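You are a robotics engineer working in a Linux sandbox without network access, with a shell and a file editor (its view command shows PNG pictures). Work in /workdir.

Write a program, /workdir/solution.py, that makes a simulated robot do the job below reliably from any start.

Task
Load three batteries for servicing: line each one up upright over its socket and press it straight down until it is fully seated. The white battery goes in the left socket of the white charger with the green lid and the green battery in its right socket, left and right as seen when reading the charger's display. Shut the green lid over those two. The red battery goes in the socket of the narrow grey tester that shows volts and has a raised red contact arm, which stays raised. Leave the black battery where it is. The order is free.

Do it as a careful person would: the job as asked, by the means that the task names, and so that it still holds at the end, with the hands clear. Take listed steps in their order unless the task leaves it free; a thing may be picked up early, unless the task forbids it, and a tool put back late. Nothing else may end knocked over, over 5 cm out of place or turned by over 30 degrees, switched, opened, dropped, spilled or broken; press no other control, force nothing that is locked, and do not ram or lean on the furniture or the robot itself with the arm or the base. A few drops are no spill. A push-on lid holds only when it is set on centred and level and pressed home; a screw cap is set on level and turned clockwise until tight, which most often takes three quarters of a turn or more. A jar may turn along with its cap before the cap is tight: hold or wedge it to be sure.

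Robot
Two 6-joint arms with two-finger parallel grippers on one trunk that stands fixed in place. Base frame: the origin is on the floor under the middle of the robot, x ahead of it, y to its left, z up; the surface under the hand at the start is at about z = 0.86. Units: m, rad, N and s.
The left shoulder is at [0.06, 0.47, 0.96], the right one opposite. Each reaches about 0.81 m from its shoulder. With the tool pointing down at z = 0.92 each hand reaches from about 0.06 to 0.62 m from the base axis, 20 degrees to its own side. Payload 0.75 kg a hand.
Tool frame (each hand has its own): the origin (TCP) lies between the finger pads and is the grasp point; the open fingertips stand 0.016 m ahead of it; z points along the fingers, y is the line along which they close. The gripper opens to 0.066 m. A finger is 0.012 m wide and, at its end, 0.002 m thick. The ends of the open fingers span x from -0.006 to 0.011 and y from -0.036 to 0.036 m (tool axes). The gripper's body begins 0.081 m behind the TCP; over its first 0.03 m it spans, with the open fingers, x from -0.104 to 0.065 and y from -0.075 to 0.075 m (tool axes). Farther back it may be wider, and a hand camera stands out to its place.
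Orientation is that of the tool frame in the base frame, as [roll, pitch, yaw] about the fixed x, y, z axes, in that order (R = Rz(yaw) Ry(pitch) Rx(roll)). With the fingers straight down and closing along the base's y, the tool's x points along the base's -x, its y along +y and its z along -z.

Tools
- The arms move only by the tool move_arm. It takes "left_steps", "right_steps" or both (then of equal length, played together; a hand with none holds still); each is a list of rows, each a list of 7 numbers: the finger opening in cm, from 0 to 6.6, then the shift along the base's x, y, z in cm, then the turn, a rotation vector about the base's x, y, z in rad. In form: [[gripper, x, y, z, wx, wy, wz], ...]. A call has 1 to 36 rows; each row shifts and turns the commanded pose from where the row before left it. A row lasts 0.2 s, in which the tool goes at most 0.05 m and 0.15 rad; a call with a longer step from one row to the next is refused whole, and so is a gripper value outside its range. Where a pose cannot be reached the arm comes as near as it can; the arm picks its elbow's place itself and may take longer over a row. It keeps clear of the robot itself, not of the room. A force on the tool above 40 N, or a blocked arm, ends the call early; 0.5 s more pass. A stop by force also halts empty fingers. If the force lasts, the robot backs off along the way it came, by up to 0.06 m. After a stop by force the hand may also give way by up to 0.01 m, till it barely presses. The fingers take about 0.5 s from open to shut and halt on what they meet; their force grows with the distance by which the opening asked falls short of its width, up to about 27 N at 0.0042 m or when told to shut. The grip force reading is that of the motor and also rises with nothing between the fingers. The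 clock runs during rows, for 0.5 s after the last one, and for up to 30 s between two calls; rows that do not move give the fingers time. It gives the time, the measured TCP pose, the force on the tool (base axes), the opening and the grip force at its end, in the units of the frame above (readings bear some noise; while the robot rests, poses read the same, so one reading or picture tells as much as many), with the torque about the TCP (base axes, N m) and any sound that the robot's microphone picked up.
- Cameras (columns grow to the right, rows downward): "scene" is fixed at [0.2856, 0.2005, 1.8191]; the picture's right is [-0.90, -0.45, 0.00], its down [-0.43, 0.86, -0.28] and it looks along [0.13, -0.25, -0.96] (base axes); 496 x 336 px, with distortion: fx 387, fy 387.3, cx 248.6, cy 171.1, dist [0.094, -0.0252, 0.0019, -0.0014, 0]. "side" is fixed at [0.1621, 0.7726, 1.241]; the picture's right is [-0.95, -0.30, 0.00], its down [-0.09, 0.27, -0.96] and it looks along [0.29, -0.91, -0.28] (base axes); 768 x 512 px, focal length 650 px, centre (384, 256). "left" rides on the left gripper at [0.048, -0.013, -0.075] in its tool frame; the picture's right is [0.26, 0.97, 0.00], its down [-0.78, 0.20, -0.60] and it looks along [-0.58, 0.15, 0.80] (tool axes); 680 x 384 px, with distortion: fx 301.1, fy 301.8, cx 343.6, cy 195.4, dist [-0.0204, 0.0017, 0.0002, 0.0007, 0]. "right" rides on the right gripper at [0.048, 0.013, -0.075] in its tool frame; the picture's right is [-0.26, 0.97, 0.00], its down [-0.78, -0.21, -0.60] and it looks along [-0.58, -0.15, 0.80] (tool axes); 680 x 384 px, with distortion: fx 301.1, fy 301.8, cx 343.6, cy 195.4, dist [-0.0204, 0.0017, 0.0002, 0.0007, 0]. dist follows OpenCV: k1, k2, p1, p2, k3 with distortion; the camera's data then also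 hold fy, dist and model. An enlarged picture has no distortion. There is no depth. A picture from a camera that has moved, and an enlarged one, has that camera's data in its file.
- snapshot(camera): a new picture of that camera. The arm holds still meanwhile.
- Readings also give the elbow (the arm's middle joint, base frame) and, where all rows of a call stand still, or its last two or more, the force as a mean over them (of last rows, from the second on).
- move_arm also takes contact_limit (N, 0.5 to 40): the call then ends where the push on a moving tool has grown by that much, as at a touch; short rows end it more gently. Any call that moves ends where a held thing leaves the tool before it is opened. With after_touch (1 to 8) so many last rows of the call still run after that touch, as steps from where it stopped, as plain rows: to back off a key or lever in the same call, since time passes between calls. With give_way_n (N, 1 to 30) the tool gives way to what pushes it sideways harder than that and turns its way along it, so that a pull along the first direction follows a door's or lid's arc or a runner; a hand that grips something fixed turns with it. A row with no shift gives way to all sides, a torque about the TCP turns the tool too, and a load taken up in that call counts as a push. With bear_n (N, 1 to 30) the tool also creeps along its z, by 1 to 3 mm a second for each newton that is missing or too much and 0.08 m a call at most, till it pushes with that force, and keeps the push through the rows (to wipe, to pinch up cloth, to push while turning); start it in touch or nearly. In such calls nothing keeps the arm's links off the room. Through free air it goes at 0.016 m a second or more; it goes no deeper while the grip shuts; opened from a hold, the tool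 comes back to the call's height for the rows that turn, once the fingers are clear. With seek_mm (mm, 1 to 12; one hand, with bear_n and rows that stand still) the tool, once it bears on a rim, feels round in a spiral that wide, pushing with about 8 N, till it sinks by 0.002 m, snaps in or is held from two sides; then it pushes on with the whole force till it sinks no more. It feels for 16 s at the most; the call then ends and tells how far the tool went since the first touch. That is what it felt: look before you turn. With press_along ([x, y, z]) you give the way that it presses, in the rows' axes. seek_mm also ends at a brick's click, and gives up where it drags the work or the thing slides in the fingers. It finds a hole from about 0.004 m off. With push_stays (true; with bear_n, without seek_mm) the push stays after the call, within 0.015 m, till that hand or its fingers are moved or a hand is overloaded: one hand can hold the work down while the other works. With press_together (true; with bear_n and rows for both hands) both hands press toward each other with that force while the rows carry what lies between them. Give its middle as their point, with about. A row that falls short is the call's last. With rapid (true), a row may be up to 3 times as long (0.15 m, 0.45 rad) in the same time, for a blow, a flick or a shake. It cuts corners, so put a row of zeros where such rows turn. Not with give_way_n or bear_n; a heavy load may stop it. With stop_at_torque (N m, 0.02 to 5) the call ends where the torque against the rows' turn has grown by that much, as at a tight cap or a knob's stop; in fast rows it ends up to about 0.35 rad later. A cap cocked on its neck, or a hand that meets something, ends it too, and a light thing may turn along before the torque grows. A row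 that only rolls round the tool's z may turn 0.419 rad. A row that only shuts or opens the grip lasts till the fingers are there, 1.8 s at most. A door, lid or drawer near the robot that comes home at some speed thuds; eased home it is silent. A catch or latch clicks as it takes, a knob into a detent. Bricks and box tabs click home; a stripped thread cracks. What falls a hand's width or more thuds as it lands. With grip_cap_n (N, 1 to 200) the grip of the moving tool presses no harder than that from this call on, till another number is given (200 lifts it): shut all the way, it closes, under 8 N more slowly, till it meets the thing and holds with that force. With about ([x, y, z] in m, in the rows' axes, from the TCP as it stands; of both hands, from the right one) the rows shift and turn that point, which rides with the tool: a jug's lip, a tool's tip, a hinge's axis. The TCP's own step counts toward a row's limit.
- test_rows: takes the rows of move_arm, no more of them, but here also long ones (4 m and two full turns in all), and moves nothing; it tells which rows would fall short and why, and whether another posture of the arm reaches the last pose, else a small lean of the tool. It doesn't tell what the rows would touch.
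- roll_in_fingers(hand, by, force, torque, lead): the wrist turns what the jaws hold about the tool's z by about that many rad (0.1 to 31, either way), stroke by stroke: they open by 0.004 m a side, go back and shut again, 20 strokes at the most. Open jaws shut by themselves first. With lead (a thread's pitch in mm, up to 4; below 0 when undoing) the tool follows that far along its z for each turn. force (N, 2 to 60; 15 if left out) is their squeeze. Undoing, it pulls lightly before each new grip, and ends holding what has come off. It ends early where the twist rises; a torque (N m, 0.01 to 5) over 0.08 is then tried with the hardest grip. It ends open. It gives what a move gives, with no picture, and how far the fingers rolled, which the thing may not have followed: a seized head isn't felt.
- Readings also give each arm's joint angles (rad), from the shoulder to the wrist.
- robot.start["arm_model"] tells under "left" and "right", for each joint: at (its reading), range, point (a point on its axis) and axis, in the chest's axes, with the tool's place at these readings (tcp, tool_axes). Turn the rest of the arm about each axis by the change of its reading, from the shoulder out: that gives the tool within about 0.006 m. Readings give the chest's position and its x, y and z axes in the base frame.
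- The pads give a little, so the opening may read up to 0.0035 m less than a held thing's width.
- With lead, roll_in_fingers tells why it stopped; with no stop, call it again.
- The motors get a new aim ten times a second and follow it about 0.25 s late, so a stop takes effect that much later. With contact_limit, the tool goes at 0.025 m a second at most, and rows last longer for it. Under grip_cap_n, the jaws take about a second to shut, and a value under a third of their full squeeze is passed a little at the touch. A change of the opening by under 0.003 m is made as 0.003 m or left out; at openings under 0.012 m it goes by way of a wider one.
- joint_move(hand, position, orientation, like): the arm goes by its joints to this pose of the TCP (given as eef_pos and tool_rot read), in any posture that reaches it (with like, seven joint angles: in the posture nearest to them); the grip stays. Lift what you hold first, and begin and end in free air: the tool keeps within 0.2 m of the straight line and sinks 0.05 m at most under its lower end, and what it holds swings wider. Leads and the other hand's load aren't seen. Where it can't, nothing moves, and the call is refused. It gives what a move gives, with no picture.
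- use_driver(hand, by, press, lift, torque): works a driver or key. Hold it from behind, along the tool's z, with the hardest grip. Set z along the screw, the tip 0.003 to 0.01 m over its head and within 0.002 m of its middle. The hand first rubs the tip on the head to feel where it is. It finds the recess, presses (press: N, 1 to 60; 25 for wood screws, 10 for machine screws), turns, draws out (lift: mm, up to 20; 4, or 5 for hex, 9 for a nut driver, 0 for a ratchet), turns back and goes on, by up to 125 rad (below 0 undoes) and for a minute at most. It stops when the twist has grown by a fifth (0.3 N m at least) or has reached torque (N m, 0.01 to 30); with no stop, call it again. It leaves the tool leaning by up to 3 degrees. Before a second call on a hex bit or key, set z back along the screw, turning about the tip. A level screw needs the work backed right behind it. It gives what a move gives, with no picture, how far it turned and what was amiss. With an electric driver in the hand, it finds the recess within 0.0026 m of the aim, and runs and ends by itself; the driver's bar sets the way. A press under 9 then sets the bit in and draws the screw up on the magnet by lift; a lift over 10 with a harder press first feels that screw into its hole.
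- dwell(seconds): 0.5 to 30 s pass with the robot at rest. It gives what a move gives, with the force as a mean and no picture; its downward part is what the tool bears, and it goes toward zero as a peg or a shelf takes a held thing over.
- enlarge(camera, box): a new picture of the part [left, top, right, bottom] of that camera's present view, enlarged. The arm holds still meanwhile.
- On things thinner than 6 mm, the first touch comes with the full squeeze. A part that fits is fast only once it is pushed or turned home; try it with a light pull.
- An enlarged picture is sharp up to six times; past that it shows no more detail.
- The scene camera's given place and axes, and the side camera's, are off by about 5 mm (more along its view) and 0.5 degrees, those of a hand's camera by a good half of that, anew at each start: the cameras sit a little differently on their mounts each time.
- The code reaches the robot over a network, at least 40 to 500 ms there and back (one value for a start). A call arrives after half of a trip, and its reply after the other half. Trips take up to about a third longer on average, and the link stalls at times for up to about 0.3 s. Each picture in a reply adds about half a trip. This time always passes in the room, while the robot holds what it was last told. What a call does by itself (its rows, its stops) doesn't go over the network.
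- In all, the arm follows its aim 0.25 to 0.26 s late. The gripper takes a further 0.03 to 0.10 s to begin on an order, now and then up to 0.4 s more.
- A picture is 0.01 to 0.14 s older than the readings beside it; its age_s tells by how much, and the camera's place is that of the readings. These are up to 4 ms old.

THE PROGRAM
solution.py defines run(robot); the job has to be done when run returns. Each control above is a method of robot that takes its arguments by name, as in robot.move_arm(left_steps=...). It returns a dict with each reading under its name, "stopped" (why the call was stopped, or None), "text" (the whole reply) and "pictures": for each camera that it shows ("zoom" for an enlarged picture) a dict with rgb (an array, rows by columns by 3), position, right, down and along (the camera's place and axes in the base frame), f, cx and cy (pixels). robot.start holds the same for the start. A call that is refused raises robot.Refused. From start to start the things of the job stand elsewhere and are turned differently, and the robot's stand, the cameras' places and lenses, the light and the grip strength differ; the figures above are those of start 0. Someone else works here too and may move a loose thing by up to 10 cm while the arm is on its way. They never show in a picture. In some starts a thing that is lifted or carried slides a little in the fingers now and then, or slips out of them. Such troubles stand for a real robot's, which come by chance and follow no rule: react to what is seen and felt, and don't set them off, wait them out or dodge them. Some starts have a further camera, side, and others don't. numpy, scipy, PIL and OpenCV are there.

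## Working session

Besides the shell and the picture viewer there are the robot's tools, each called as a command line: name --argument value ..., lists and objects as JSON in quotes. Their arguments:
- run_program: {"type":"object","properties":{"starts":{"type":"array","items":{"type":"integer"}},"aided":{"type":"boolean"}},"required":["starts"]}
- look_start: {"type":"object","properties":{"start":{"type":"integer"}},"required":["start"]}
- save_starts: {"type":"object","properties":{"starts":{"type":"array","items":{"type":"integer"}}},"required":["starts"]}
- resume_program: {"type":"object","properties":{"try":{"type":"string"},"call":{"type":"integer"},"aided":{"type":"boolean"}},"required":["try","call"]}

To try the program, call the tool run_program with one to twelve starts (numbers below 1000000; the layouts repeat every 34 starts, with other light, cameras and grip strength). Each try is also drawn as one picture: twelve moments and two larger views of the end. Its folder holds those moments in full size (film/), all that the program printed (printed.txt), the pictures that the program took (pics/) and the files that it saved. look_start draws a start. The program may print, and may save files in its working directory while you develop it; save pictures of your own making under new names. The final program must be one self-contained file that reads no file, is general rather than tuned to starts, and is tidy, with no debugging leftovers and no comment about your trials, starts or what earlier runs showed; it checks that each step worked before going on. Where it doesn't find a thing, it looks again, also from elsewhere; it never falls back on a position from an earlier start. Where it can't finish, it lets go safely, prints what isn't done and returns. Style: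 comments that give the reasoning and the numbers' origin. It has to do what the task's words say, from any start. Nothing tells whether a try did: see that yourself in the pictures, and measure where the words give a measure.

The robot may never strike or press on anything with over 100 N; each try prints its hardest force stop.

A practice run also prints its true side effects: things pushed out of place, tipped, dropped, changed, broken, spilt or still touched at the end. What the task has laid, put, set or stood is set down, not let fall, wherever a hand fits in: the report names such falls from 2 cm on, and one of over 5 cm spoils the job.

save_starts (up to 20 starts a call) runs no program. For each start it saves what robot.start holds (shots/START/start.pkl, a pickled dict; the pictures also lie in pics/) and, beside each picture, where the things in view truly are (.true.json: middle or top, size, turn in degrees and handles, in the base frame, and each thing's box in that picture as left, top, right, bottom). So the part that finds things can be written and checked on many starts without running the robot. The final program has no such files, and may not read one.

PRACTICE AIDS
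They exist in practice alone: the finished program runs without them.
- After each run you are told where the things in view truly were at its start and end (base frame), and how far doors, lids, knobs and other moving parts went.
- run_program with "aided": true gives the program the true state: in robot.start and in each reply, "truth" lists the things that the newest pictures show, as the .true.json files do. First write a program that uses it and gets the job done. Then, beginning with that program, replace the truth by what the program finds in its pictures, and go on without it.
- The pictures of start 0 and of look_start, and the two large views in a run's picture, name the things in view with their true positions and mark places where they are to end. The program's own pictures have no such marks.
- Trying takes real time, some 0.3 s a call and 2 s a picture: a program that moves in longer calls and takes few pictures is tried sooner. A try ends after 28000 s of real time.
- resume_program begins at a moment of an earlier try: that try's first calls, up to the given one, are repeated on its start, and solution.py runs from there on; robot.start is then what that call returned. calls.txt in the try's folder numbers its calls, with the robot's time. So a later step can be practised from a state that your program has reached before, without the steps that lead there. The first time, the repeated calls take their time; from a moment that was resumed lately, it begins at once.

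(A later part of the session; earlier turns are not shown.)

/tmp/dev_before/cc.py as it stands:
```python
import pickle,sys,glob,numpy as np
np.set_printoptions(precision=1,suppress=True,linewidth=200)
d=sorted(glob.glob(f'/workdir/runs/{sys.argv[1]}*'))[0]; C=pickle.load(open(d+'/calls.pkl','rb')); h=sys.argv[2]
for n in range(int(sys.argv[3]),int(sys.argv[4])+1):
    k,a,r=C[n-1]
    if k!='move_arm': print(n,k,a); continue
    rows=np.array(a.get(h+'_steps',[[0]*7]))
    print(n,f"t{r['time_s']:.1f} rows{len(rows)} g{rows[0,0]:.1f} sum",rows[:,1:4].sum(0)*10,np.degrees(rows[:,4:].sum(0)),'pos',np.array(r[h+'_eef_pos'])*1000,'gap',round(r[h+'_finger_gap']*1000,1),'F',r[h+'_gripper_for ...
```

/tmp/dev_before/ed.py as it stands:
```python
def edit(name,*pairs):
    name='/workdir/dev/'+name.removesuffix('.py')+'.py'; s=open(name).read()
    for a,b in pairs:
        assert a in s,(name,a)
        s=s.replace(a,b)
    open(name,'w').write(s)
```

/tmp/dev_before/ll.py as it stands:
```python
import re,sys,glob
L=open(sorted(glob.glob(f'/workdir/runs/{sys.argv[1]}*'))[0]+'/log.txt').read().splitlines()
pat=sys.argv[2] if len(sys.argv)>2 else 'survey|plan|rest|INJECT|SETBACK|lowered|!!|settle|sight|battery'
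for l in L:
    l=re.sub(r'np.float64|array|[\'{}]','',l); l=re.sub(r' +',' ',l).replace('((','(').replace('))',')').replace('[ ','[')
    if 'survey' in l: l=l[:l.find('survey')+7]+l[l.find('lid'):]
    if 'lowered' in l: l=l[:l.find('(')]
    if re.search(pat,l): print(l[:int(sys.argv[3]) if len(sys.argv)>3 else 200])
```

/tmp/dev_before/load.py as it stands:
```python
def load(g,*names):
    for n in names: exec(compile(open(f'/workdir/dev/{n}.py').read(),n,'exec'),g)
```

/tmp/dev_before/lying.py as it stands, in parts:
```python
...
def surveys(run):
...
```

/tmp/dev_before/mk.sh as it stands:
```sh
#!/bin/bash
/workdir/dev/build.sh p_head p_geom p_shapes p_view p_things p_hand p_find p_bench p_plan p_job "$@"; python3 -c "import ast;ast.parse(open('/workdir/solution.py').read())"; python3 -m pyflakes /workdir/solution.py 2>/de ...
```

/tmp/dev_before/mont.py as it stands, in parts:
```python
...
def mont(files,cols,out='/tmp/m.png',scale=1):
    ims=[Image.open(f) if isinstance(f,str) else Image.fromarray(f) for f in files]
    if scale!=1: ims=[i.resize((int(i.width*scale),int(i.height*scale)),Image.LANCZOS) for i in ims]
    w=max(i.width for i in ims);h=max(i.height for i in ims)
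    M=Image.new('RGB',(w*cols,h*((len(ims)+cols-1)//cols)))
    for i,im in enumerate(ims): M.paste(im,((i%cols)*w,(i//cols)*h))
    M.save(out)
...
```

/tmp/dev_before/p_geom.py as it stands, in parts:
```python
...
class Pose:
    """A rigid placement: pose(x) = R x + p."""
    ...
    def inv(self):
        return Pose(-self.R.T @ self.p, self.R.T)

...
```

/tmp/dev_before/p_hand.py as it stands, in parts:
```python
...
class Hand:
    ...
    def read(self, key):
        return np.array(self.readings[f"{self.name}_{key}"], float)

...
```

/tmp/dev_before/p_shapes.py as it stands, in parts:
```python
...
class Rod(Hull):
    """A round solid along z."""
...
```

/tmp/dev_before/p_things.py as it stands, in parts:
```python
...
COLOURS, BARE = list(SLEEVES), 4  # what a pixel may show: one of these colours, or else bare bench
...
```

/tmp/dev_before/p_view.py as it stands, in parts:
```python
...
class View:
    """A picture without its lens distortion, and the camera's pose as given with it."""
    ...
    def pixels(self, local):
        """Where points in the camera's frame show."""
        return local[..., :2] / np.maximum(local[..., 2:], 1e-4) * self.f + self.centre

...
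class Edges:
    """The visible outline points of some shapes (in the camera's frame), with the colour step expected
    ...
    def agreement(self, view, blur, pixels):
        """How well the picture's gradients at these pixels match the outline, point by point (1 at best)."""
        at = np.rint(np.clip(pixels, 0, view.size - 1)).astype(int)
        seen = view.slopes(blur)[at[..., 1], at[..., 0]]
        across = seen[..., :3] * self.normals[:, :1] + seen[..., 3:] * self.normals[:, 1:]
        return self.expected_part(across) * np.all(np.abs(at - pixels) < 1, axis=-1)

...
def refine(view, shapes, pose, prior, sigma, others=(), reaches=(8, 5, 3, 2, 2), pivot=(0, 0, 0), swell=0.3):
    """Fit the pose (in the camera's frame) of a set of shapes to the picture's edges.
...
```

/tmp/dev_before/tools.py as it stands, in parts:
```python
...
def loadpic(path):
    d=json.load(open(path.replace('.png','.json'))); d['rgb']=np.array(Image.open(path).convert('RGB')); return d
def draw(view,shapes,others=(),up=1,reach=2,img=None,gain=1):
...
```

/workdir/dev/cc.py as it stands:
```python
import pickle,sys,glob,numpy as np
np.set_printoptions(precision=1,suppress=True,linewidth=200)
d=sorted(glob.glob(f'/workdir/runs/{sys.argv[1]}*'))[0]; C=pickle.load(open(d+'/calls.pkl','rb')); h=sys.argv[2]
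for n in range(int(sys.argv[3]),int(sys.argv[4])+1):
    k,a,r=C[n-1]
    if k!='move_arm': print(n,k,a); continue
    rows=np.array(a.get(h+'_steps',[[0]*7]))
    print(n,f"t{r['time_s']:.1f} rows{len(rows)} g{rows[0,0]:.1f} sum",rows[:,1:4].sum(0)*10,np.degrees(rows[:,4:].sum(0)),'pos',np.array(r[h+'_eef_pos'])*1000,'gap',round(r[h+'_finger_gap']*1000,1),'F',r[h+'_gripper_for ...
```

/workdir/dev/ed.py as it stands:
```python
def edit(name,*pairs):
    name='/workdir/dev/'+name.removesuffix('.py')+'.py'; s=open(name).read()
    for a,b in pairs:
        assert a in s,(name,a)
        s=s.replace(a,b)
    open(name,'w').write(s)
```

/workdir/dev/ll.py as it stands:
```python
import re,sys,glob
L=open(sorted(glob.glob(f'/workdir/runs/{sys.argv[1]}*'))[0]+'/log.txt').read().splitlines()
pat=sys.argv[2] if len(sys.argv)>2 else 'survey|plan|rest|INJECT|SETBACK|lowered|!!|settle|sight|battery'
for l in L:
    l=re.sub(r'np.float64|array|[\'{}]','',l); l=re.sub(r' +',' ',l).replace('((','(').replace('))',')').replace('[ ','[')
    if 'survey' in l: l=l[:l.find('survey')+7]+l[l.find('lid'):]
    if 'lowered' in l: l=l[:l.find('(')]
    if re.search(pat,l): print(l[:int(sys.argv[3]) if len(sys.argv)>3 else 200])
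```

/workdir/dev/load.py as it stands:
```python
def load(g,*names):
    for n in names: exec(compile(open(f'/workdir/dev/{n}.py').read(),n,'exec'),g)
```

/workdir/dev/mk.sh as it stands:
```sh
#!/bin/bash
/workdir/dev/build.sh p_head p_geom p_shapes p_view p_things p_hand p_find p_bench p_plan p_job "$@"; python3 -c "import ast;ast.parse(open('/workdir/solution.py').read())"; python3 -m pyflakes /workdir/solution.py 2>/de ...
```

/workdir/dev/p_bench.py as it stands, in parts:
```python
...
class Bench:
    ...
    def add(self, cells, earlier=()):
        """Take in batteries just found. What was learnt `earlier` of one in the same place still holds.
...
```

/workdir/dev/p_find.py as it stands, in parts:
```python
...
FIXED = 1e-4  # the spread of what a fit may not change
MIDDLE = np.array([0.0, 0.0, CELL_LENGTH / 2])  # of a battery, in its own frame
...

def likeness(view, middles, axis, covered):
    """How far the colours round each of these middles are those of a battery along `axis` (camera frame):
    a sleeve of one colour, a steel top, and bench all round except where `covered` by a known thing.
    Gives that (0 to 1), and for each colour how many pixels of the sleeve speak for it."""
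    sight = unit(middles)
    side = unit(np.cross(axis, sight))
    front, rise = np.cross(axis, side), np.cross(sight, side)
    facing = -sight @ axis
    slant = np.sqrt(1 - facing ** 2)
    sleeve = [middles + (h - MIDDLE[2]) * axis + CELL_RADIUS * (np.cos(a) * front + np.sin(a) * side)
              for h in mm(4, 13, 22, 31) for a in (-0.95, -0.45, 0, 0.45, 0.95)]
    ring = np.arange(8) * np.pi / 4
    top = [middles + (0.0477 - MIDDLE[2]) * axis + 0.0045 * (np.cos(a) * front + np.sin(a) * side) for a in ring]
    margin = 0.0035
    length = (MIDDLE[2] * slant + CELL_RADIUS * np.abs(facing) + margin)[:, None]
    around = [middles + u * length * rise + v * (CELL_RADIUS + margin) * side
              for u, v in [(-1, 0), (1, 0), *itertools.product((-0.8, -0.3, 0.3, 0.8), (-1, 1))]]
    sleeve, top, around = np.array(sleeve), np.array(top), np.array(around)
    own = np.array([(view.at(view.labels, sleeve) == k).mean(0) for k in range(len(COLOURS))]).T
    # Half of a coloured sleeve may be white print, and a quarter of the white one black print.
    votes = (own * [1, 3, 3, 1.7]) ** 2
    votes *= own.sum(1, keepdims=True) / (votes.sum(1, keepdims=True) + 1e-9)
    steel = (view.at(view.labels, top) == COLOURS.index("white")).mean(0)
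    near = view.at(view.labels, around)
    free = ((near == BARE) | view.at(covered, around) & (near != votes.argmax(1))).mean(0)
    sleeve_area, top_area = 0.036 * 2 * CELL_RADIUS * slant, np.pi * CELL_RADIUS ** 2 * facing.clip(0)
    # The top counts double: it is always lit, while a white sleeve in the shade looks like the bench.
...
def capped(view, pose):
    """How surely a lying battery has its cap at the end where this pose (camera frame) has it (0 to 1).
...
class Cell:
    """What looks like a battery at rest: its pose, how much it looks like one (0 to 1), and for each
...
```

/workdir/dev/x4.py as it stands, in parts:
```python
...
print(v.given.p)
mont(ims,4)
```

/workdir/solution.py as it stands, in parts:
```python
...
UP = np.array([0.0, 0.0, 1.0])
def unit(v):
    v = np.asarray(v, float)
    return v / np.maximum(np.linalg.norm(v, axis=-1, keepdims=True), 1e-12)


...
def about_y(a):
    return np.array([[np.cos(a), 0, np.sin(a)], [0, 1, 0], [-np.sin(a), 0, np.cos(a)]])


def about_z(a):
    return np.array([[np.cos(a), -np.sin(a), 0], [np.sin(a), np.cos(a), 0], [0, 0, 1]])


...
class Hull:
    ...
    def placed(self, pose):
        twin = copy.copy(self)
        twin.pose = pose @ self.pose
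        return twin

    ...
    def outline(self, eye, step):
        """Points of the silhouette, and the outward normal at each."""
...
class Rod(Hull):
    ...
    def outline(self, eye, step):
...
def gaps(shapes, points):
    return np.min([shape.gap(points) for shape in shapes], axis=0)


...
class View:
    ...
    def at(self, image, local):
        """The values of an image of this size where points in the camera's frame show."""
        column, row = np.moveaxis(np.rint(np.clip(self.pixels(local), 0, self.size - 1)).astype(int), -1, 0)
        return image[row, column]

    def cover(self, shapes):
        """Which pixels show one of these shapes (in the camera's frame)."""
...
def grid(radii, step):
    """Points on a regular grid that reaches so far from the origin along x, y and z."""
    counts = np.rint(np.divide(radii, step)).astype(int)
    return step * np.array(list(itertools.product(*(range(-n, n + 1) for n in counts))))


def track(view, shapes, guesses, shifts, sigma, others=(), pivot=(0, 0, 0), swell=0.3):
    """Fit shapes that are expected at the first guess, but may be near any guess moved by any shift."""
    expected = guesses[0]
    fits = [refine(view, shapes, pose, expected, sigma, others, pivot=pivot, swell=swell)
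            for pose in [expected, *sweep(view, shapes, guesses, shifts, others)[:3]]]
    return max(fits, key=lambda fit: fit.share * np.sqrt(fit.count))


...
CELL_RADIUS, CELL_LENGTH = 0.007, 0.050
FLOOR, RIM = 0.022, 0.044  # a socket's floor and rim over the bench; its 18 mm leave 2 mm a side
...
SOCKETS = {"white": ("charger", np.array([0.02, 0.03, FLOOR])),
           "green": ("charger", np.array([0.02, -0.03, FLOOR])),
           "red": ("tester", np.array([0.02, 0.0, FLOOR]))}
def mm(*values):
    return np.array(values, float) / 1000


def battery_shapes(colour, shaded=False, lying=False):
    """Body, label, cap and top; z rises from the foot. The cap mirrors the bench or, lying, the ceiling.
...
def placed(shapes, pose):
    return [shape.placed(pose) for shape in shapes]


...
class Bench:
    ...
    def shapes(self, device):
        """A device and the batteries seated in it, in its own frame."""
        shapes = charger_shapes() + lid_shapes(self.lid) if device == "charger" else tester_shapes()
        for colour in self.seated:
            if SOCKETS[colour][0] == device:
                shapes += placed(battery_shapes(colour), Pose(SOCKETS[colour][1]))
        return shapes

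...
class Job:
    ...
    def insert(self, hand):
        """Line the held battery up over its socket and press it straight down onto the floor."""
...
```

```bash
cd /workdir; dev/mk.sh; grep -c INJECT solution.py; diff <(cat solution.py) dev/good_024.py | head -40; for s in 4 13 28; do echo "=== $s"; python3 dev/ll.py 026_start$s 'plan|SETBACK|!!|INJECT|rest|lowered' 150; done
```

```text
0
1000,1002c1000,1001
<         area = [0.55, 0, BENCH] + grid((0.4, 0.75, 0), 0.01)
<         shown = view.shows(view.pixels(eye(area)))
<         feet = area[shown & (view.at(cv2.erode(top, np.ones((17, 17))), eye(area)) > 0)]
---
>         feet = [0.55, 0, BENCH] + grid((0.4, 0.75, 0), 0.01)
>         feet = feet[view.shows(view.pixels(eye(feet))) & (view.at(cv2.erode(top, np.ones((17, 17))), eye(feet)) > 0)]
1004c1003
<         points, unseen = (part + np.outer(heights, UP)[:, None] for part in (feet, area[~shown]))
---
>         points = feet + np.outer(heights, UP)[:, None]
1007,1014c1006,1007
<         found = points[np.logical_and.accumulate(solid)]
<         # A thing may go on beyond the picture's edge. So it is taken to, along the bench (distances in x
<         # and z count a hundredfold) and as far as a hand is long.
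<         away, _ = cKDTree(found * [100, 1, 100]).query(unseen * [100, 1, 100], distance_upper_bound=WRIST_TO_TCP)
<         self.clutter = np.vstack([found, unseen[np.isfinite(away)]])
<         # A battery is put down only where it will show, 40 pixels (10 cm) inside the picture.
<         bare = opened(wood, 25) & (cv2.erode(top, np.ones((35, 35))) > 0)
<         self.free = feet[view.at(bare, eye(feet)) & view.shows(view.pixels(eye(feet)), 40)]
---
>         self.clutter = points[np.logical_and.accumulate(solid)]
>         self.free = feet[view.at(opened(wood, 25) & (cv2.erode(top, np.ones((35, 35))) > 0), eye(feet))]
=== 4
[15] plan white right lean 30 heading 25 open 0.036 at 37 
[36] INJECT drop white [480.3 -122.3 932.6]
[52] plan green right lean 20 heading 37 open 0.036 at 36 
[57] sight_battery SETBACK what was taken for the green battery is of another colour 0.85/51
[72] plan red left lean 25 heading -40 open 0.036 at 37 
[88] INJECT drop red [367.8 105.1 889.6]
[105] plan white right lean 30 heading -1 open 0.036 at 37 
[153] lowered to -0.4 
[173] plan green right lean 20 heading 14 open 0.036 at 36 
[186] INJECT drop green [521.9 -171.8 929.8]
[202] plan red left lean 25 heading -40 open 0.036 at 37 
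[237] lowered to -0.1 
[281] plan green right lean 20 heading 84 open 0.036 at 36 
[283] sight_battery SETBACK the green battery is not where it was 6 0.24/55
[312] plan green right lean 75 heading -64 open 0.036 at 43 LYING
[314] sight_battery SETBACK the green battery is not where it was 3 0.02/42
[344] plan green right lean 75 heading -66 open 0.036 at 43 LYING
[346] sight_battery SETBACK the green battery is not where it was 2 0.01/45
[377] plan green right lean 75 heading -63 open 0.036 at 43 LYING
[379] sight_battery SETBACK the green battery is not where it was 4 0.01/40
[472] plan green right lean 75 heading -62 open 0.036 at 43 LYING
[475] sight_battery SETBACK the green battery is not where it was 9 0.02/44
=== 13
[8] plan white right lean 40 heading 7 open 0.036 at 38 
[29] INJECT drop white [549.9 -122.3 944.4]
[41] plan green right lean 30 heading -47 open 0.036 at 37 
[58] INJECT drop green [472.4 -293.3 960.3]
[59] !! move_arm None heard: thud
[68] plan red left lean 35 heading -24 open 0.036 at 37 
[80] INJECT drop red [500.4 178.4 890.6]
[91] plan white right lean -55 heading 71 open 0.024 at 25 LYING
[105] rest white [437.5 -98.3 867. ] axis [50. -86.6 0. ] hd 119
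[106] !! move_arm stopped in row 3 (right hand): the force on the tool passed its limit at 40 N (the readings are from after the stop); the commanded 
[115] rest white [437.5 -98.3 867. ] axis [50. -86.6 0. ] hd 119
[129] lowered to -0.0 
[142] plan green right lean 30 heading -46 open 0.036 at 37 
[179] lowered to 1.0 
[191] plan red left lean 55 heading 98 open 0.036 at 43 LYING
[198] sight_battery SETBACK the red battery is not where it was 0.36/79
[214] plan red left lean 55 heading 98 open 0.036 at 43 LYING
[221] sight_battery SETBACK the red battery is not where it was 0.30/79
[237] plan white right lean 55 heading -61 open 0.036 at 43 LYING
[277] lowered to 0.4 
[335] !! move_arm None heard: thud
[401] plan red left lean 55 heading 105 open 0.036 at 43 LYING
[439] lowered to 0.6 
=== 28
[15] plan white right lean 45 heading 17 open 0.036 at 38 
[36] INJECT drop white [520.5 -54.8 946.2]
[37] !! move_arm None heard: thud
[52] plan green right lean 35 heading 16 open 0.036 at 37 
[68] INJECT drop green [558.5 -135.8 940.5]
[84] plan red left lean 20 heading 75 open 0.036 at 36 
[97] INJECT drop red [427.5 298.1 901.7]
[121] plan white right lean 45 heading -18 open 0.036 at 38 
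[159] lowered to -0.0 
[234] plan red left lean 25 heading 65 open 0.036 at 37 
[271] lowered to -0.2 
[334] plan green left lean -45 heading 5 open 0.036 at 43 LYING
[337] sight_battery SETBACK the green battery is not where it was 5 0.16/49
[400] plan green left lean 135 heading 3 open 0.036 at 7 LYING
[404] sight_battery SETBACK the green battery is not where it was 4 0.13/40
[468] plan green left lean 135 heading 4 open 0.036 at 7 LYING
[471] sight_battery SETBACK the green battery is not where it was 6 0.14/40
[534] plan green left lean 135 heading 3 open 0.036 at 7 LYING
[537] sight_battery SETBACK the green battery is not where it was 0 0.10/40
[600] plan green left lean 135 heading 2 open 0.036 at 7 LYING
[603] sight_battery SETBACK the green battery is not where it was 8 0.13/40
[669] plan green left lean -45 heading 6 open 0.036 at 43 LYING
[673] sight_battery SETBACK the green battery is not where it was 5 0.16/45
```

```bash
cd /workdir; python3 dev/cc.py 026_start13 right 101 108 | cut -c1-190; cat dev/tools.py | head -40; for d in runs/02[0356]_*; do python3 - "$d" <<'E'
import pickle,sys,numpy as np
d=sys.argv[1]
try: S=pickle.load(open(d+'/surveys.pkl','rb'))
except Exception: sys.exit()
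seen=set()
for n,s in S.items():
    for t in s['truth']:
        if ('rechargeable' in t['name'] or 'alkaline' in t['name']) and 'centre' in t:
            c=np.array(t['centre']); w=[np.array(x['top']) for x in s['truth'] if 'well' in x['name'] and 'top' in x]
            if c[2]>.8875 and w and min(np.linalg.norm((c-x)[:2]) for x in w)>.006 and tuple(c) not in seen:
                seen.add(tuple(c)); print(d[5:],n,t['name'][:5],c,t.get('tilt'),'charger',s['places']['charger'][0].round(3))
E
done
```

```text
101 snapshot {'camera': 'right'}
102 t165.2 rows4 g0.0 sum [0. 0. 0.] [0. 0. 0.] pos [576.4 -48.2 875.6] gap 12.6 F 27.3 [8.5, 5.4, 3.9] 
103 t167.4 rows8 g0.0 sum [ 0.5 -0.5 49.9] [-0.1 -0.  -0.3] pos [575.9 -48.6 909.4] gap 12.6 F 27.0 [-15.9, -10.0, -5.5] 
104 t168.8 rows4 g0.0 sum [ 1.  -0.1 16.2] [ 0.7 -1.4  0. ] pos [578.4 -47.5 918.7] gap 12.6 F 26.7 [22.5, 14.6, 0.0] 
105 snapshot {'camera': 'right'}
106 t177.2 rows5 g0.0 sum [-20.  -13.7  47.4] [0. 0. 0.] pos [573.9 -49.7 929. ] gap 12.6 F 27.0 [-27.9, -18.5, -4.0] stopped in row 3 (right hand): the force on the tool passed 
107 t179.1 rows6 g0.0 sum [-21.4 -14.9  57.1] [-0.  -0.  -0.1] pos [556.  -61.4 962.3] gap 12.6 F 27.1 [29.6, 20.6, 2.2] 
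108 t180.3 rows3 g0.0 sum [-3.5 -3.2 23.8] [ 0.8 -1.2 -0.2] pos [553.8 -64.6 985.6] gap 12.6 F 27.2 [17.7, 12.2, -1.0] 
import pickle,json,glob,os
from PIL import Image
np.set_printoptions(precision=4,suppress=True,linewidth=200)
def loadpic(path):
    d=json.load(open(path.replace('.png','.json'))); d['rgb']=np.array(Image.open(path).convert('RGB')); return d
def draw(view,shapes,others=(),up=1,reach=2,img=None,gain=1):
    im=img if img is not None else cv2.resize(np.clip(255*(view.rgb/255)**(1/gain),0,255).astype(np.uint8),None,fx=up,fy=up,interpolation=cv2.INTER_CUBIC)
    e=Edges(view,shapes,others)
    if len(e)==0: return im
    gap,clear=e.offsets(view,reach)
    for p,g,c in zip(e.pixels,gap,clear):
        col=(0,255,255) if (c>.5 and abs(g)<1) else (255,0,255)
        cv2.circle(im,tuple(int(v) for v in np.rint(((p+.5)*up-.5)*16)),14,col,-1,cv2.LINE_AA,4)
    return im
def mont(ims,cols,out='/tmp/m.png',scale=1):
    ims=[Image.open(f) if isinstance(f,str) else Image.fromarray(np.asarray(f).astype(np.uint8)) for f in ims]
    if scale!=1: ims=[i.resize((int(i.width*scale),int(i.height*scale)),Image.LANCZOS) for i in ims]
    w=max(i.width for i in ims);h=max(i.height for i in ims)
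    M=Image.new('RGB',(w*cols,h*((len(ims)+cols-1)//cols)))
    for i,im in enumerate(ims): M.paste(im,((i%cols)*w,(i//cols)*h))
    M.save(out)
def truth(s):
    out=[];seen=set()
    for f in sorted(glob.glob(f'/workdir/shots/{s}/pics/*.true.json')):
        for t in json.load(open(f))['things']:
            key=(t['name'],tuple(t.get('centre',t.get('top'))))
            if key not in seen: seen.add(key); out.append(t)
    g=lambda n:[np.array(t['centre']) for t in out if t['name']==n]
    w=[np.array(t['top']) for t in out if t['name']=='battery charger first well'][0]
    c=w-[.02,.03,.022]; r=g('rechargeable battery'); a=g('alkaline battery')
    r=sorted(r,key=lambda p:-p[1]); a=sorted(a,key=lambda p:-p[1]); f=lambda p:np.r_[p[:2],.86]
    return dict(charger=c,tester=c+[-.1,.17,0],white=f(r[0]),green=f(r[1]),red=f(a[0]),black=c+[-.21,-.02,0])
020_start3 348 recha [ 0.094 -0.197  1.133] 50 charger [ 0.541 -0.063  0.86 ]
023_start0 40 recha [0.493 0.032 0.907] 0 charger [0.554 0.011 0.86 ]
023_start28 72 recha [ 0.551 -0.105  0.889] 90 charger [ 0.596 -0.094  0.86 ]
023_start28 155 recha [ 0.55  -0.105  0.889] 90 charger [ 0.596 -0.094  0.86 ]
025_start4 221 alkal [0.099 0.19  1.123] 54 charger [ 0.563 -0.144  0.86 ]
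026_start13 115 recha [ 0.101 -0.201  1.133] 56 charger [ 0.606 -0.148  0.86 ]
026_start28 84 recha [ 0.586 -0.117  0.889] 90 charger [ 0.596 -0.094  0.86 ]
026_start4 202 recha [ 0.512 -0.179  0.907] 0 charger [ 0.563 -0.144  0.86 ]
```

```bash
cd /workdir; cat > dev/t_top.py <<'E'
import sys; sys.argv=['','none']
exec(open('/workdir/dev/rep.py').read())
def surveys(run):
    d=glob.glob(f'/workdir/runs/{run}')[0]; S=pickle.load(open(d+'/surveys.pkl','rb'))
    F=sorted(glob.glob(d+'/pics/*.png'),key=lambda f:int(os.path.basename(f).split('_')[0])); F=[f for f in F if not os.path.basename(f).startswith('000')]
    G=[]
    for f in F:
        if 'scene' in f: G.append([f])
        elif 'zoom' in f: G[-1].append(f)
    assert len(G)==len(S),(len(G),len(S))
    out={}
    for (n,s),g in zip(S.items(),G):
        B=Bench(None); B.places={k:Pose(*p) for k,p in s['places'].items()}; B.seated=set(s['seated']); B.lid=s['lid']; out[n]=(B,g,s['truth'])
    return out
CASES=[('023_start0',40),('023_start28',72),('026_start28',84),('026_start4',202)]
E
cat > /tmp/a.py <<'E'
exec(open('/workdir/dev/t_top.py').read())
ims=[]
for r,n in CASES:
    B,g,T=surveys(r)[n]; v=View(loadpic(g[1])); c=v.pixels(v.given.inv()(B.places['charger']([0,0,.03]))).astype(int)
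    sl=np.s_[max(0,c[1]-160):c[1]+160,max(0,c[0]-170):c[0]+170]
    pal=np.array([[255,255,255],[0,200,0],[255,0,0],[0,0,0],[170,130,80]])
    ims+=[v.rgb[sl]]; print(v.size,v.f)
    ims+=[pal[v.labels][sl]]
mont(ims[::2]+ims[1::2],4,'/tmp/m3.png')
E
python3 /tmp/a.py
```

```text
[496 331] [1525.3 1525.3]
[496 331] [1776.1 1776.1]
[496 331] [1776.1 1776.1]
[496 331] [1658. 1658.]
```

View /tmp/m3.png

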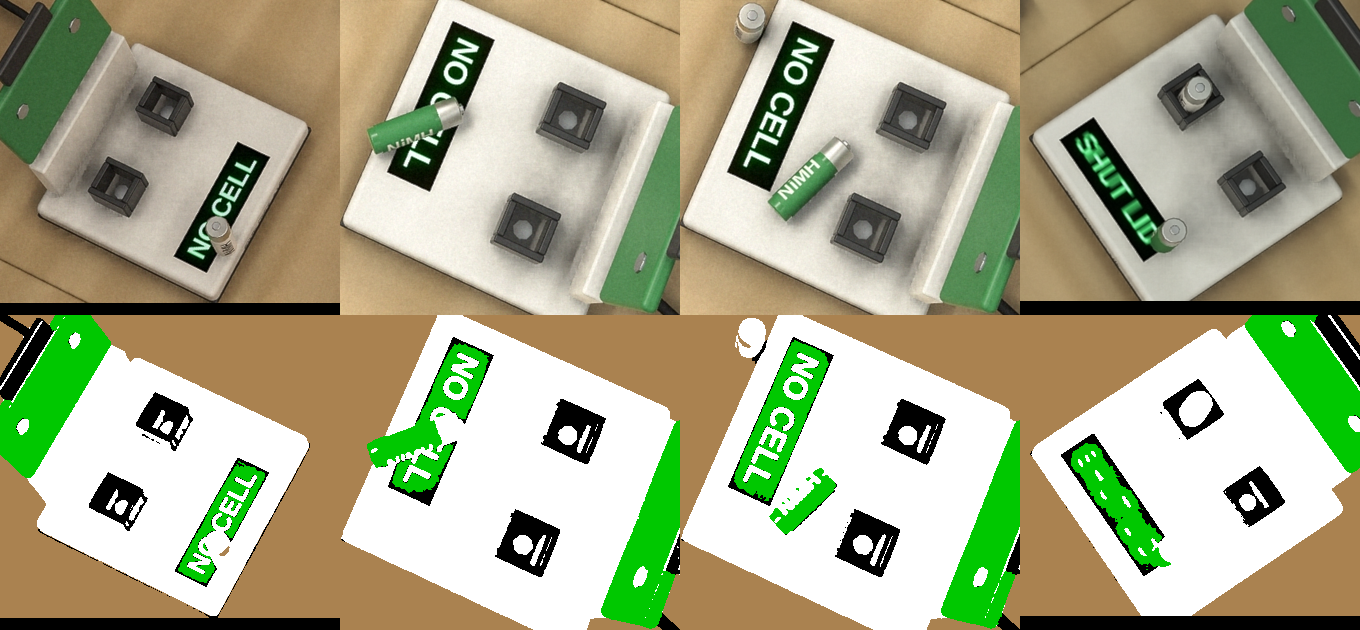

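```bash
cd /workdir; cp solution.py dev/cand_026.py; rm -rf /tmp/dev_026; mkdir /tmp/dev_026; cp dev/p_*.py /tmp/dev_026/; python3 - <<'E'
import sys; sys.path.insert(0,'dev')
from ed import edit
edit('p_find',
('''def likeness(view, middles, axis, covered):
    """How far the colours round each of these middles are those of a battery along `axis` (camera frame):
    a sleeve of one colour, a steel top, and bench all round except where `covered` by a known thing.
    Gives that (0 to 1), and for each colour how many pixels of the sleeve speak for it."""
    sight = unit(middles)
''','''def probes(middles, axis):
    """For batteries along `axis` with these middles (camera frame): points on the sleeve, on the top, and
    just outside the outline."""
    sight = unit(middles)
'''),
('''    facing = -sight @ axis
    slant = np.sqrt(1 - facing ** 2)
    sleeve = [''','''    facing = -sight @ axis
    sleeve = ['''),
('''    length = (MIDDLE[2] * slant + CELL''','''    length = (MIDDLE[2] * np.sqrt(1 - facing ** 2) + CELL'''),
('''    sleeve, top, around = np.array(sleeve), np.array(top), np.array(around)
''','''    return np.array(sleeve), np.array(top), np.array(around)


def likeness(view, middles, axis, covered):
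    """How far the colours round each of these middles are those of a battery along `axis` (camera frame):
    a sleeve of one colour, a steel top, and bench all round except where `covered` by a known thing.
    Gives that (0 to 1), and for each colour how many pixels of the sleeve speak for it."""
    sleeve, top, around = probes(middles, axis)
    facing = -unit(middles) @ axis
    slant = np.sqrt(1 - facing ** 2)
'''))
open('dev/p_find.py','a').write('''

def changes(view, place, old_view, old_place):
    """How surely each pixel differs from an earlier picture of the same device (0 to 1). The device's top
    is brought to coincide; a pixel of misfit is let pass, and 25 levels are well above the grain."""
    corners = mm((50, 50, 0), (50, -50, 0), (-50, -50, 0), (-50, 50, 0)) + FLOOR * UP
    then, now = (np.float32(v.pixels(v.given.inv()(p(corners)))) for v, p in ((old_view, old_place), (view, place)))
    old = cv2.warpPerspective(old_view.rgb, cv2.getPerspectiveTransform(then, now), view.rgb.shape[1::-1],
                              borderMode=cv2.BORDER_REPLICATE)
    old, new, slack = cv2.GaussianBlur(old, (0, 0), 1), cv2.GaussianBlur(view.rgb, (0, 0), 1), np.ones((3, 3))
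    return (np.maximum(new - cv2.dilate(old, slack), cv2.erode(old, slack) - new).max(2) / 25).clip(0, 1)


def find_stray(view, place, shapes, changed):
    """A battery that has fallen onto the flat top of a device, or None. Colours tell little there, against
    a white case and a green display, so it is sought where the picture has `changed`."""
    eye = view.given.inv()
    others, level = placed(shapes, eye @ place), eye.R @ place.R
    spots = grid((0.07, 0.07, 0), 0.002) + FLOOR * UP
    spots = spots[(gaps(shapes, spots - 0.002 * UP) < 0) & (gaps(shapes, spots + CELL_RADIUS * UP) > 0.005)]

    def novelty(middles, axis):
        sleeve, top, around = (view.at(changed, points).mean(0) for points in probes(middles, axis))
        return (sleeve + top) / 2 - around / 2  # its shadow changes some of what is around it

    seeds = []
    for R in [np.eye(3)] + [about_z(a) @ about_y(np.pi / 2) for a in np.arange(24) * np.pi / 12]:
        stands = R[2, 2] > 0.5
        middles = (eye @ place)(spots + (MIDDLE[2] if stands else CELL_RADIUS) * UP)
        scores = novelty(middles, level @ R[:, 2])
        seeds.append((scores.max(), Pose(middles[scores.argmax()] - level @ R @ MIDDLE, level @ R), stands))
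    found = []
    for score, pose, stands in [seeds[0], *sorted(seeds[1:], key=lambda seed: -seed[0])[:6]]:
        sigma = (0.004, 0.004, FIXED, FIXED, FIXED, FIXED) if stands else (FIXED, 0.004, 0.01, 0.2, FIXED, FIXED)
        shifts = grid((0.004, 0.004, 0) if stands else (0, 0.002, 0.008), 0.001) @ pose.R.T
        for colour in SOCKETS if score > 0.3 else ():
            fit = track(view, battery_shapes(colour, shaded=True), [pose], shifts, sigma, others, MIDDLE)
            middle, axis = fit.pose(MIDDLE)[None], fit.pose.R[:, 2]
            votes = likeness(view, middle, axis, view.cover(others))[1][0]
            quality = fit.share * novelty(middle, axis)[0] * (1 if stands else np.sqrt(capped(view, fit.pose)))
            found.append(Cell(view.given @ fit.pose, quality, votes))
            found[-1].dbg = (colour, stands, round(score, 2), round(fit.share, 2), fit.count, round(novelty(middle, axis)[0], 2))
    return sorted(found, key=lambda cell: -cell.quality)
''')
E
cat > /tmp/a.py <<'E'
exec(open('/workdir/dev/t_top.py').read())
ims=[];im2=[]
for r,n in CASES:
    S=surveys(r); ns=list(S); B,g,T=S[n]; B0,g0,_=S[ns[ns.index(n)-1]]
    v=View(loadpic(g[1])); v0=View(loadpic(g0[1])); P=B.places['charger']
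    ch=changes(v,P,v0,B0.places['charger']); t=time.time(); f=find_stray(v,P,B.shapes('charger'),ch); t=time.time()-t
    print(r,round(t,1))
    for c in f[:5]: print('  ',round(c.quality,2),c.dbg,c.middle().round(3),c.pose.R[:,2].round(2),c.votes.round())
    c=v.pixels(v.given.inv()(P([0,0,.03]))).astype(int); sl=np.s_[max(0,c[1]-130):c[1]+130,max(0,c[0]-150):c[0]+130]
    ims.append(draw(v,placed(battery_shapes(f[0].dbg[0],True),v.given.inv()@f[0].pose))[sl]); im2.append(np.dstack([ch*255]*3)[sl])
mont(ims+im2,4,'/tmp/m3.png')
E
python3 /tmp/a.py
```

```text
023_start0 1.1
   0.59 ('white', np.True_, np.float32(0.83), np.float64(0.78), 45, np.float32(0.75)) [0.497 0.044 0.907] [ 0. -0.  1.] [226.   0.   0.   0.]
   0.56 ('red', np.True_, np.float32(0.83), np.float64(0.7), 45, np.float32(0.79)) [0.497 0.044 0.907] [ 0. -0.  1.] [226.   0.   0.   0.]
   0.48 ('green', np.True_, np.float32(0.83), np.float64(0.64), 45, np.float32(0.76)) [0.497 0.044 0.907] [0. 0. 1.] [226.   0.   0.   0.]
   0.25 ('white', np.False_, np.float32(0.66), np.float64(0.46), 53, np.float32(0.55)) [0.497 0.051 0.889] [ 0.5  -0.86 -0.  ] [897. 126.   0.  10.]
   0.21 ('green', np.False_, np.float32(0.66), np.float64(0.38), 48, np.float32(0.56)) [0.498 0.053 0.889] [ 0.46 -0.89 -0.  ] [961. 120.   0.  10.]
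023_start28 1.1
   0.47 ('white', np.False_, np.float32(0.69), np.float64(0.8), 70, np.float32(0.58)) [ 0.547 -0.099  0.889] [ 0.71  0.7  -0.  ] [   1. 1719.    0.    0.]
   0.42 ('green', np.False_, np.float32(0.69), np.float64(0.71), 64, np.float32(0.58)) [ 0.547 -0.099  0.889] [ 0.71  0.7  -0.  ] [   1. 1719.    0.    0.]
   0.39 ('white', np.True_, np.float32(0.77), np.float64(0.53), 51, np.float32(0.73)) [ 0.541 -0.107  0.907] [ 0. -0.  1.] [ 2. 61.  0.  1.]
   0.32 ('white', np.False_, np.float32(0.73), np.float64(0.55), 70, np.float32(0.61)) [ 0.547 -0.099  0.889] [ 0.81  0.59 -0.  ] [   6. 1629.    0.    0.]
   0.23 ('green', np.False_, np.float32(0.73), np.float64(0.44), 64, np.float32(0.51)) [ 0.545 -0.098  0.889] [ 0.8  0.6 -0. ] [   7. 1542.    0.    0.]
026_start28 1.1
   0.36 ('green', np.False_, np.float32(0.7), np.float64(0.6), 62, np.float32(0.59)) [ 0.588 -0.114  0.889] [0.38 0.92 0.  ] [  81. 1636.    0.    0.]
   0.35 ('green', np.False_, np.float32(0.72), np.float64(0.58), 62, np.float32(0.6)) [ 0.588 -0.114  0.889] [0.38 0.93 0.  ] [  81. 1636.    0.    0.]
   0.35 ('white', np.False_, np.float32(0.7), np.float64(0.59), 68, np.float32(0.59)) [ 0.588 -0.114  0.889] [0.38 0.92 0.  ] [  81. 1636.    0.    0.]
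   0.31 ('green', np.True_, np.float32(0.78), np.float64(0.51), 49, np.float32(0.62)) [ 0.593 -0.1    0.907] [ 0. -0.  1.] [20. 81.  0.  0.]
   0.22 ('white', np.True_, np.float32(0.78), np.float64(0.43), 50, np.float32(0.5)) [ 0.591 -0.1    0.907] [ 0. -0.  1.] [ 8. 91.  0.  0.]
026_start4 1.1
   0.18 ('red', np.False_, np.float32(0.65), np.float64(0.26), 68, np.float32(0.7)) [ 0.545 -0.181  0.889] [-0.8  0.6  0. ] [1348.    0.    0.    0.]
   0.18 ('white', np.False_, np.float32(0.65), np.float64(0.28), 71, np.float32(0.64)) [ 0.546 -0.18   0.889] [-0.84  0.55  0.  ] [1345.    0.    0.    0.]
   0.18 ('green', np.False_, np.float32(0.65), np.float64(0.28), 68, np.float32(0.63)) [ 0.544 -0.181  0.889] [-0.79  0.61  0.  ] [1348.    0.    0.    0.]
   0.15 ('white', np.False_, np.float32(0.67), np.float64(0.27), 60, np.float32(0.57)) [ 0.519 -0.184  0.889] [ 1.   -0.01 -0.  ] [1355.    0.    0.    0.]
   0.14 ('white', np.False_, np.float32(0.71), np.float64(0.29), 75, np.float32(0.49)) [ 0.54  -0.186  0.889] [-0.59  0.81  0.  ] [1360.    0.    0.    0.]
```

View /tmp/m3.png

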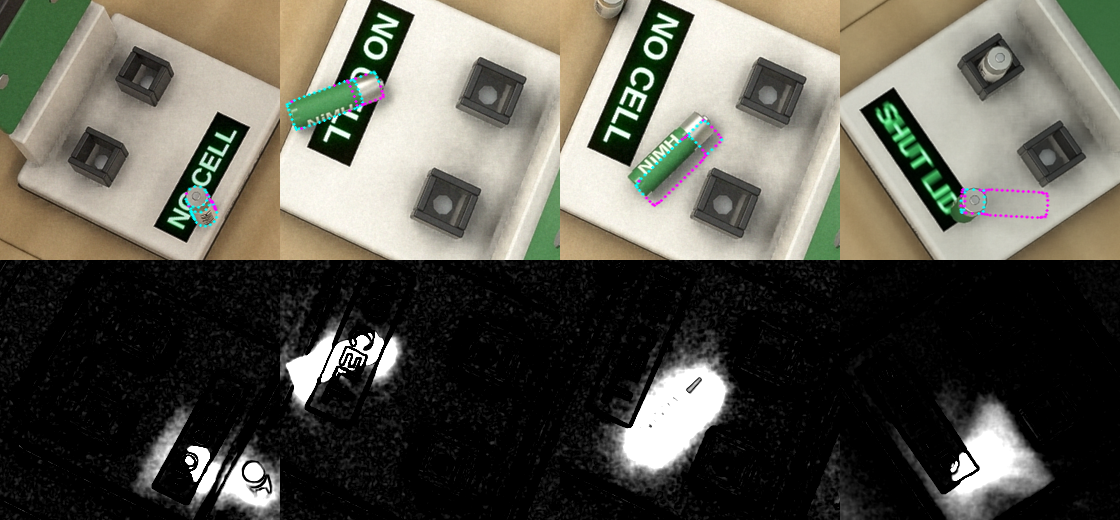

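```bash
cd /workdir; python3 - <<'E'
s=open('dev/p_find.py').read(); i=s.index('def find_stray')
s=s[:i]+'''def find_stray(view, place, shapes, changed):
    """A battery that has fallen onto the flat top of a device, or None. Colours tell little there, against
    a white case and a green display, so its outline is sought wherever the picture has `changed`."""
    eye = view.given.inv()
    device = eye @ place
    others = placed(shapes, device)
    spots = grid((0.07, 0.07, 0), 0.001) + FLOOR * UP
    spots = spots[(gaps(shapes, spots - 0.002 * UP) < 0) & (gaps(shapes, spots + CELL_RADIUS * UP) > 0.005)]
    outline = [Rod(CELL_RADIUS, mm(0.4, 47.5), None)]

    def novelty(middles, axis):
        return view.at(changed, np.vstack(probes(middles, axis)[:2])).mean(0)

    seeds = []
    for R in [np.eye(3)] + [about_z(a) @ about_y(np.pi / 2) for a in np.arange(48) * np.pi / 24]:
        stands, R = R[2, 2] > 0.5, device.R @ R
        middles = device(spots + (MIDDLE[2] if stands else CELL_RADIUS) * UP)
        middles = middles[view.at(cv2.dilate(changed, np.ones((9, 9))), middles) > 0.8]
        middles = middles[novelty(middles, R[:, 2]) > 0.4]
        if len(middles):
            edges = Edges(view, placed(outline, Pose(middles[0] - R @ MIDDLE, R)), spacing=3)
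            scores = edges.agreement(view, 1.0, view.pixels(edges.points + (middles - middles[0])[:, None])).mean(1)
            seeds += [(stands, scores[k], Pose(middles[k] - R @ MIDDLE, R)) for k in np.argsort(-scores)[:8 if stands else 1]]
    found = []
    for stands, score, pose in sorted(seeds, key=lambda seed: (not seed[0], -seed[1]))[:16]:
        sigma = (0.004, 0.004, FIXED, FIXED, FIXED, FIXED) if stands else (FIXED, 0.004, 0.01, 0.2, FIXED, FIXED)
        colour = COLOURS[likeness(view, pose(MIDDLE)[None], pose.R[:, 2], changed > 1)[1].argmax()]
        fit = refine(view, battery_shapes(colour, shaded=True), pose, pose, sigma, others, (3, 2, 2), MIDDLE)
        middle, axis = fit.pose(MIDDLE)[None], fit.pose.R[:, 2]
        votes = likeness(view, middle, axis, changed > 1)[1][0]
        quality = fit.share * (1 if stands else np.sqrt(capped(view, fit.pose)))
        found.append(Cell(view.given @ fit.pose, quality, votes))
        found[-1].dbg = (colour, int(stands), round(float(score), 2), round(float(fit.share), 2), fit.count, round(float(novelty(middle, axis)[0]), 2))
    return sorted(found, key=lambda cell: -cell.quality)
'''
open('dev/p_find.py','w').write(s)
E
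python3 - <<'E'
s=open('/tmp/a.py').read()
s=s.replace("for c in f[:5]: print","for c in [x for x in f if x.stands()][:2]+[x for x in f if not x.stands()][:3]: print").replace("mont(ims+im2,4","mont(ims,4")
open('/tmp/a.py','w').write(s)
E
python3 /tmp/a.py
```

```text
023_start0 0.7
   0.78 ('white', 1, 0.63, 0.78, 45, 0.82) [0.497 0.044 0.907] [ 0. -0.  1.] [226.   0.   0.   0.]
   0.78 ('white', 1, 0.64, 0.78, 45, 0.82) [0.497 0.044 0.907] [ 0. -0.  1.] [226.   0.   0.   0.]
   0.49 ('white', 0, 0.53, 0.51, 59, 0.44) [0.501 0.042 0.889] [-0.49  0.87  0.  ] [437. 581.   0.   7.]
   0.35 ('green', 0, 0.54, 0.35, 54, 0.35) [0.501 0.044 0.889] [-0.62  0.78  0.  ] [476. 546.   0.   0.]
   0.34 ('white', 0, 0.54, 0.46, 53, 0.35) [0.502 0.041 0.889] [ 0.5  -0.87 -0.  ] [996.  28.   0.   0.]
023_start28 0.7
   0.64 ('white', 1, 0.61, 0.64, 47, 0.87) [ 0.535 -0.115  0.907] [ 0. -0.  1.] [30. 11.  0.  0.]
   0.64 ('white', 1, 0.59, 0.64, 47, 0.87) [ 0.535 -0.115  0.907] [ 0. -0.  1.] [30. 11.  0.  0.]
   0.71 ('green', 0, 0.71, 0.71, 64, 0.79) [ 0.547 -0.099  0.889] [ 0.71  0.7  -0.  ] [   1. 1719.    0.    0.]
   0.62 ('green', 0, 0.54, 0.65, 64, 0.81) [ 0.548 -0.1    0.889] [ 0.76  0.65 -0.  ] [   2. 1719.    0.    0.]
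   0.52 ('green', 0, 0.56, 0.53, 64, 0.73) [ 0.547 -0.1    0.889] [0.63 0.78 0.  ] [   6. 1713.    0.    0.]
026_start28 1.7
   0.68 ('white', 1, 0.71, 0.68, 50, 0.86) [ 0.572 -0.114  0.907] [ 0. -0.  1.] [58.  0.  0.  0.]
   0.67 ('green', 1, 0.69, 0.67, 49, 0.99) [ 0.582 -0.112  0.907] [ 0. -0.  1.] [ 2. 68.  0.  0.]
   0.91 ('green', 0, 0.65, 0.91, 62, 1.0) [ 0.582 -0.112  0.889] [0.39 0.92 0.  ] [  34. 1682.    0.    0.]
   0.47 ('white', 0, 0.52, 0.47, 70, 0.69) [ 0.573 -0.108  0.889] [-0.02  1.    0.  ] [859. 859.   0.   0.]
   0.33 ('green', 0, 0.64, 0.63, 74, 0.98) [ 0.582 -0.114  0.889] [-0.39 -0.92 -0.  ] [ 172. 1546.    0.    0.]
026_start4 1.2
   0.69 ('green', 1, 0.56, 0.69, 46, 0.67) [ 0.524 -0.172  0.907] [ 0. -0.  1.] [  3. 152.   0.   0.]
   0.69 ('green', 1, 0.58, 0.69, 46, 0.67) [ 0.524 -0.172  0.907] [ 0. -0.  1.] [  3. 152.   0.   0.]
   0.26 ('green', 0, 0.4, 0.26, 57, 0.49) [ 0.526 -0.168  0.889] [ 0.57 -0.82 -0.  ] [  76. 1291.    0.    3.]
   0.2 ('green', 0, 0.43, 0.2, 57, 0.43) [ 0.524 -0.162  0.889] [ 0.46 -0.89 -0.  ] [  11. 1361.    0.    2.]
   0.1 ('green', 0, 0.44, 0.1, 59, 0.37) [ 0.523 -0.163  0.889] [ 0.02 -1.   -0.  ] [   3. 1355.    0.   17.]
```

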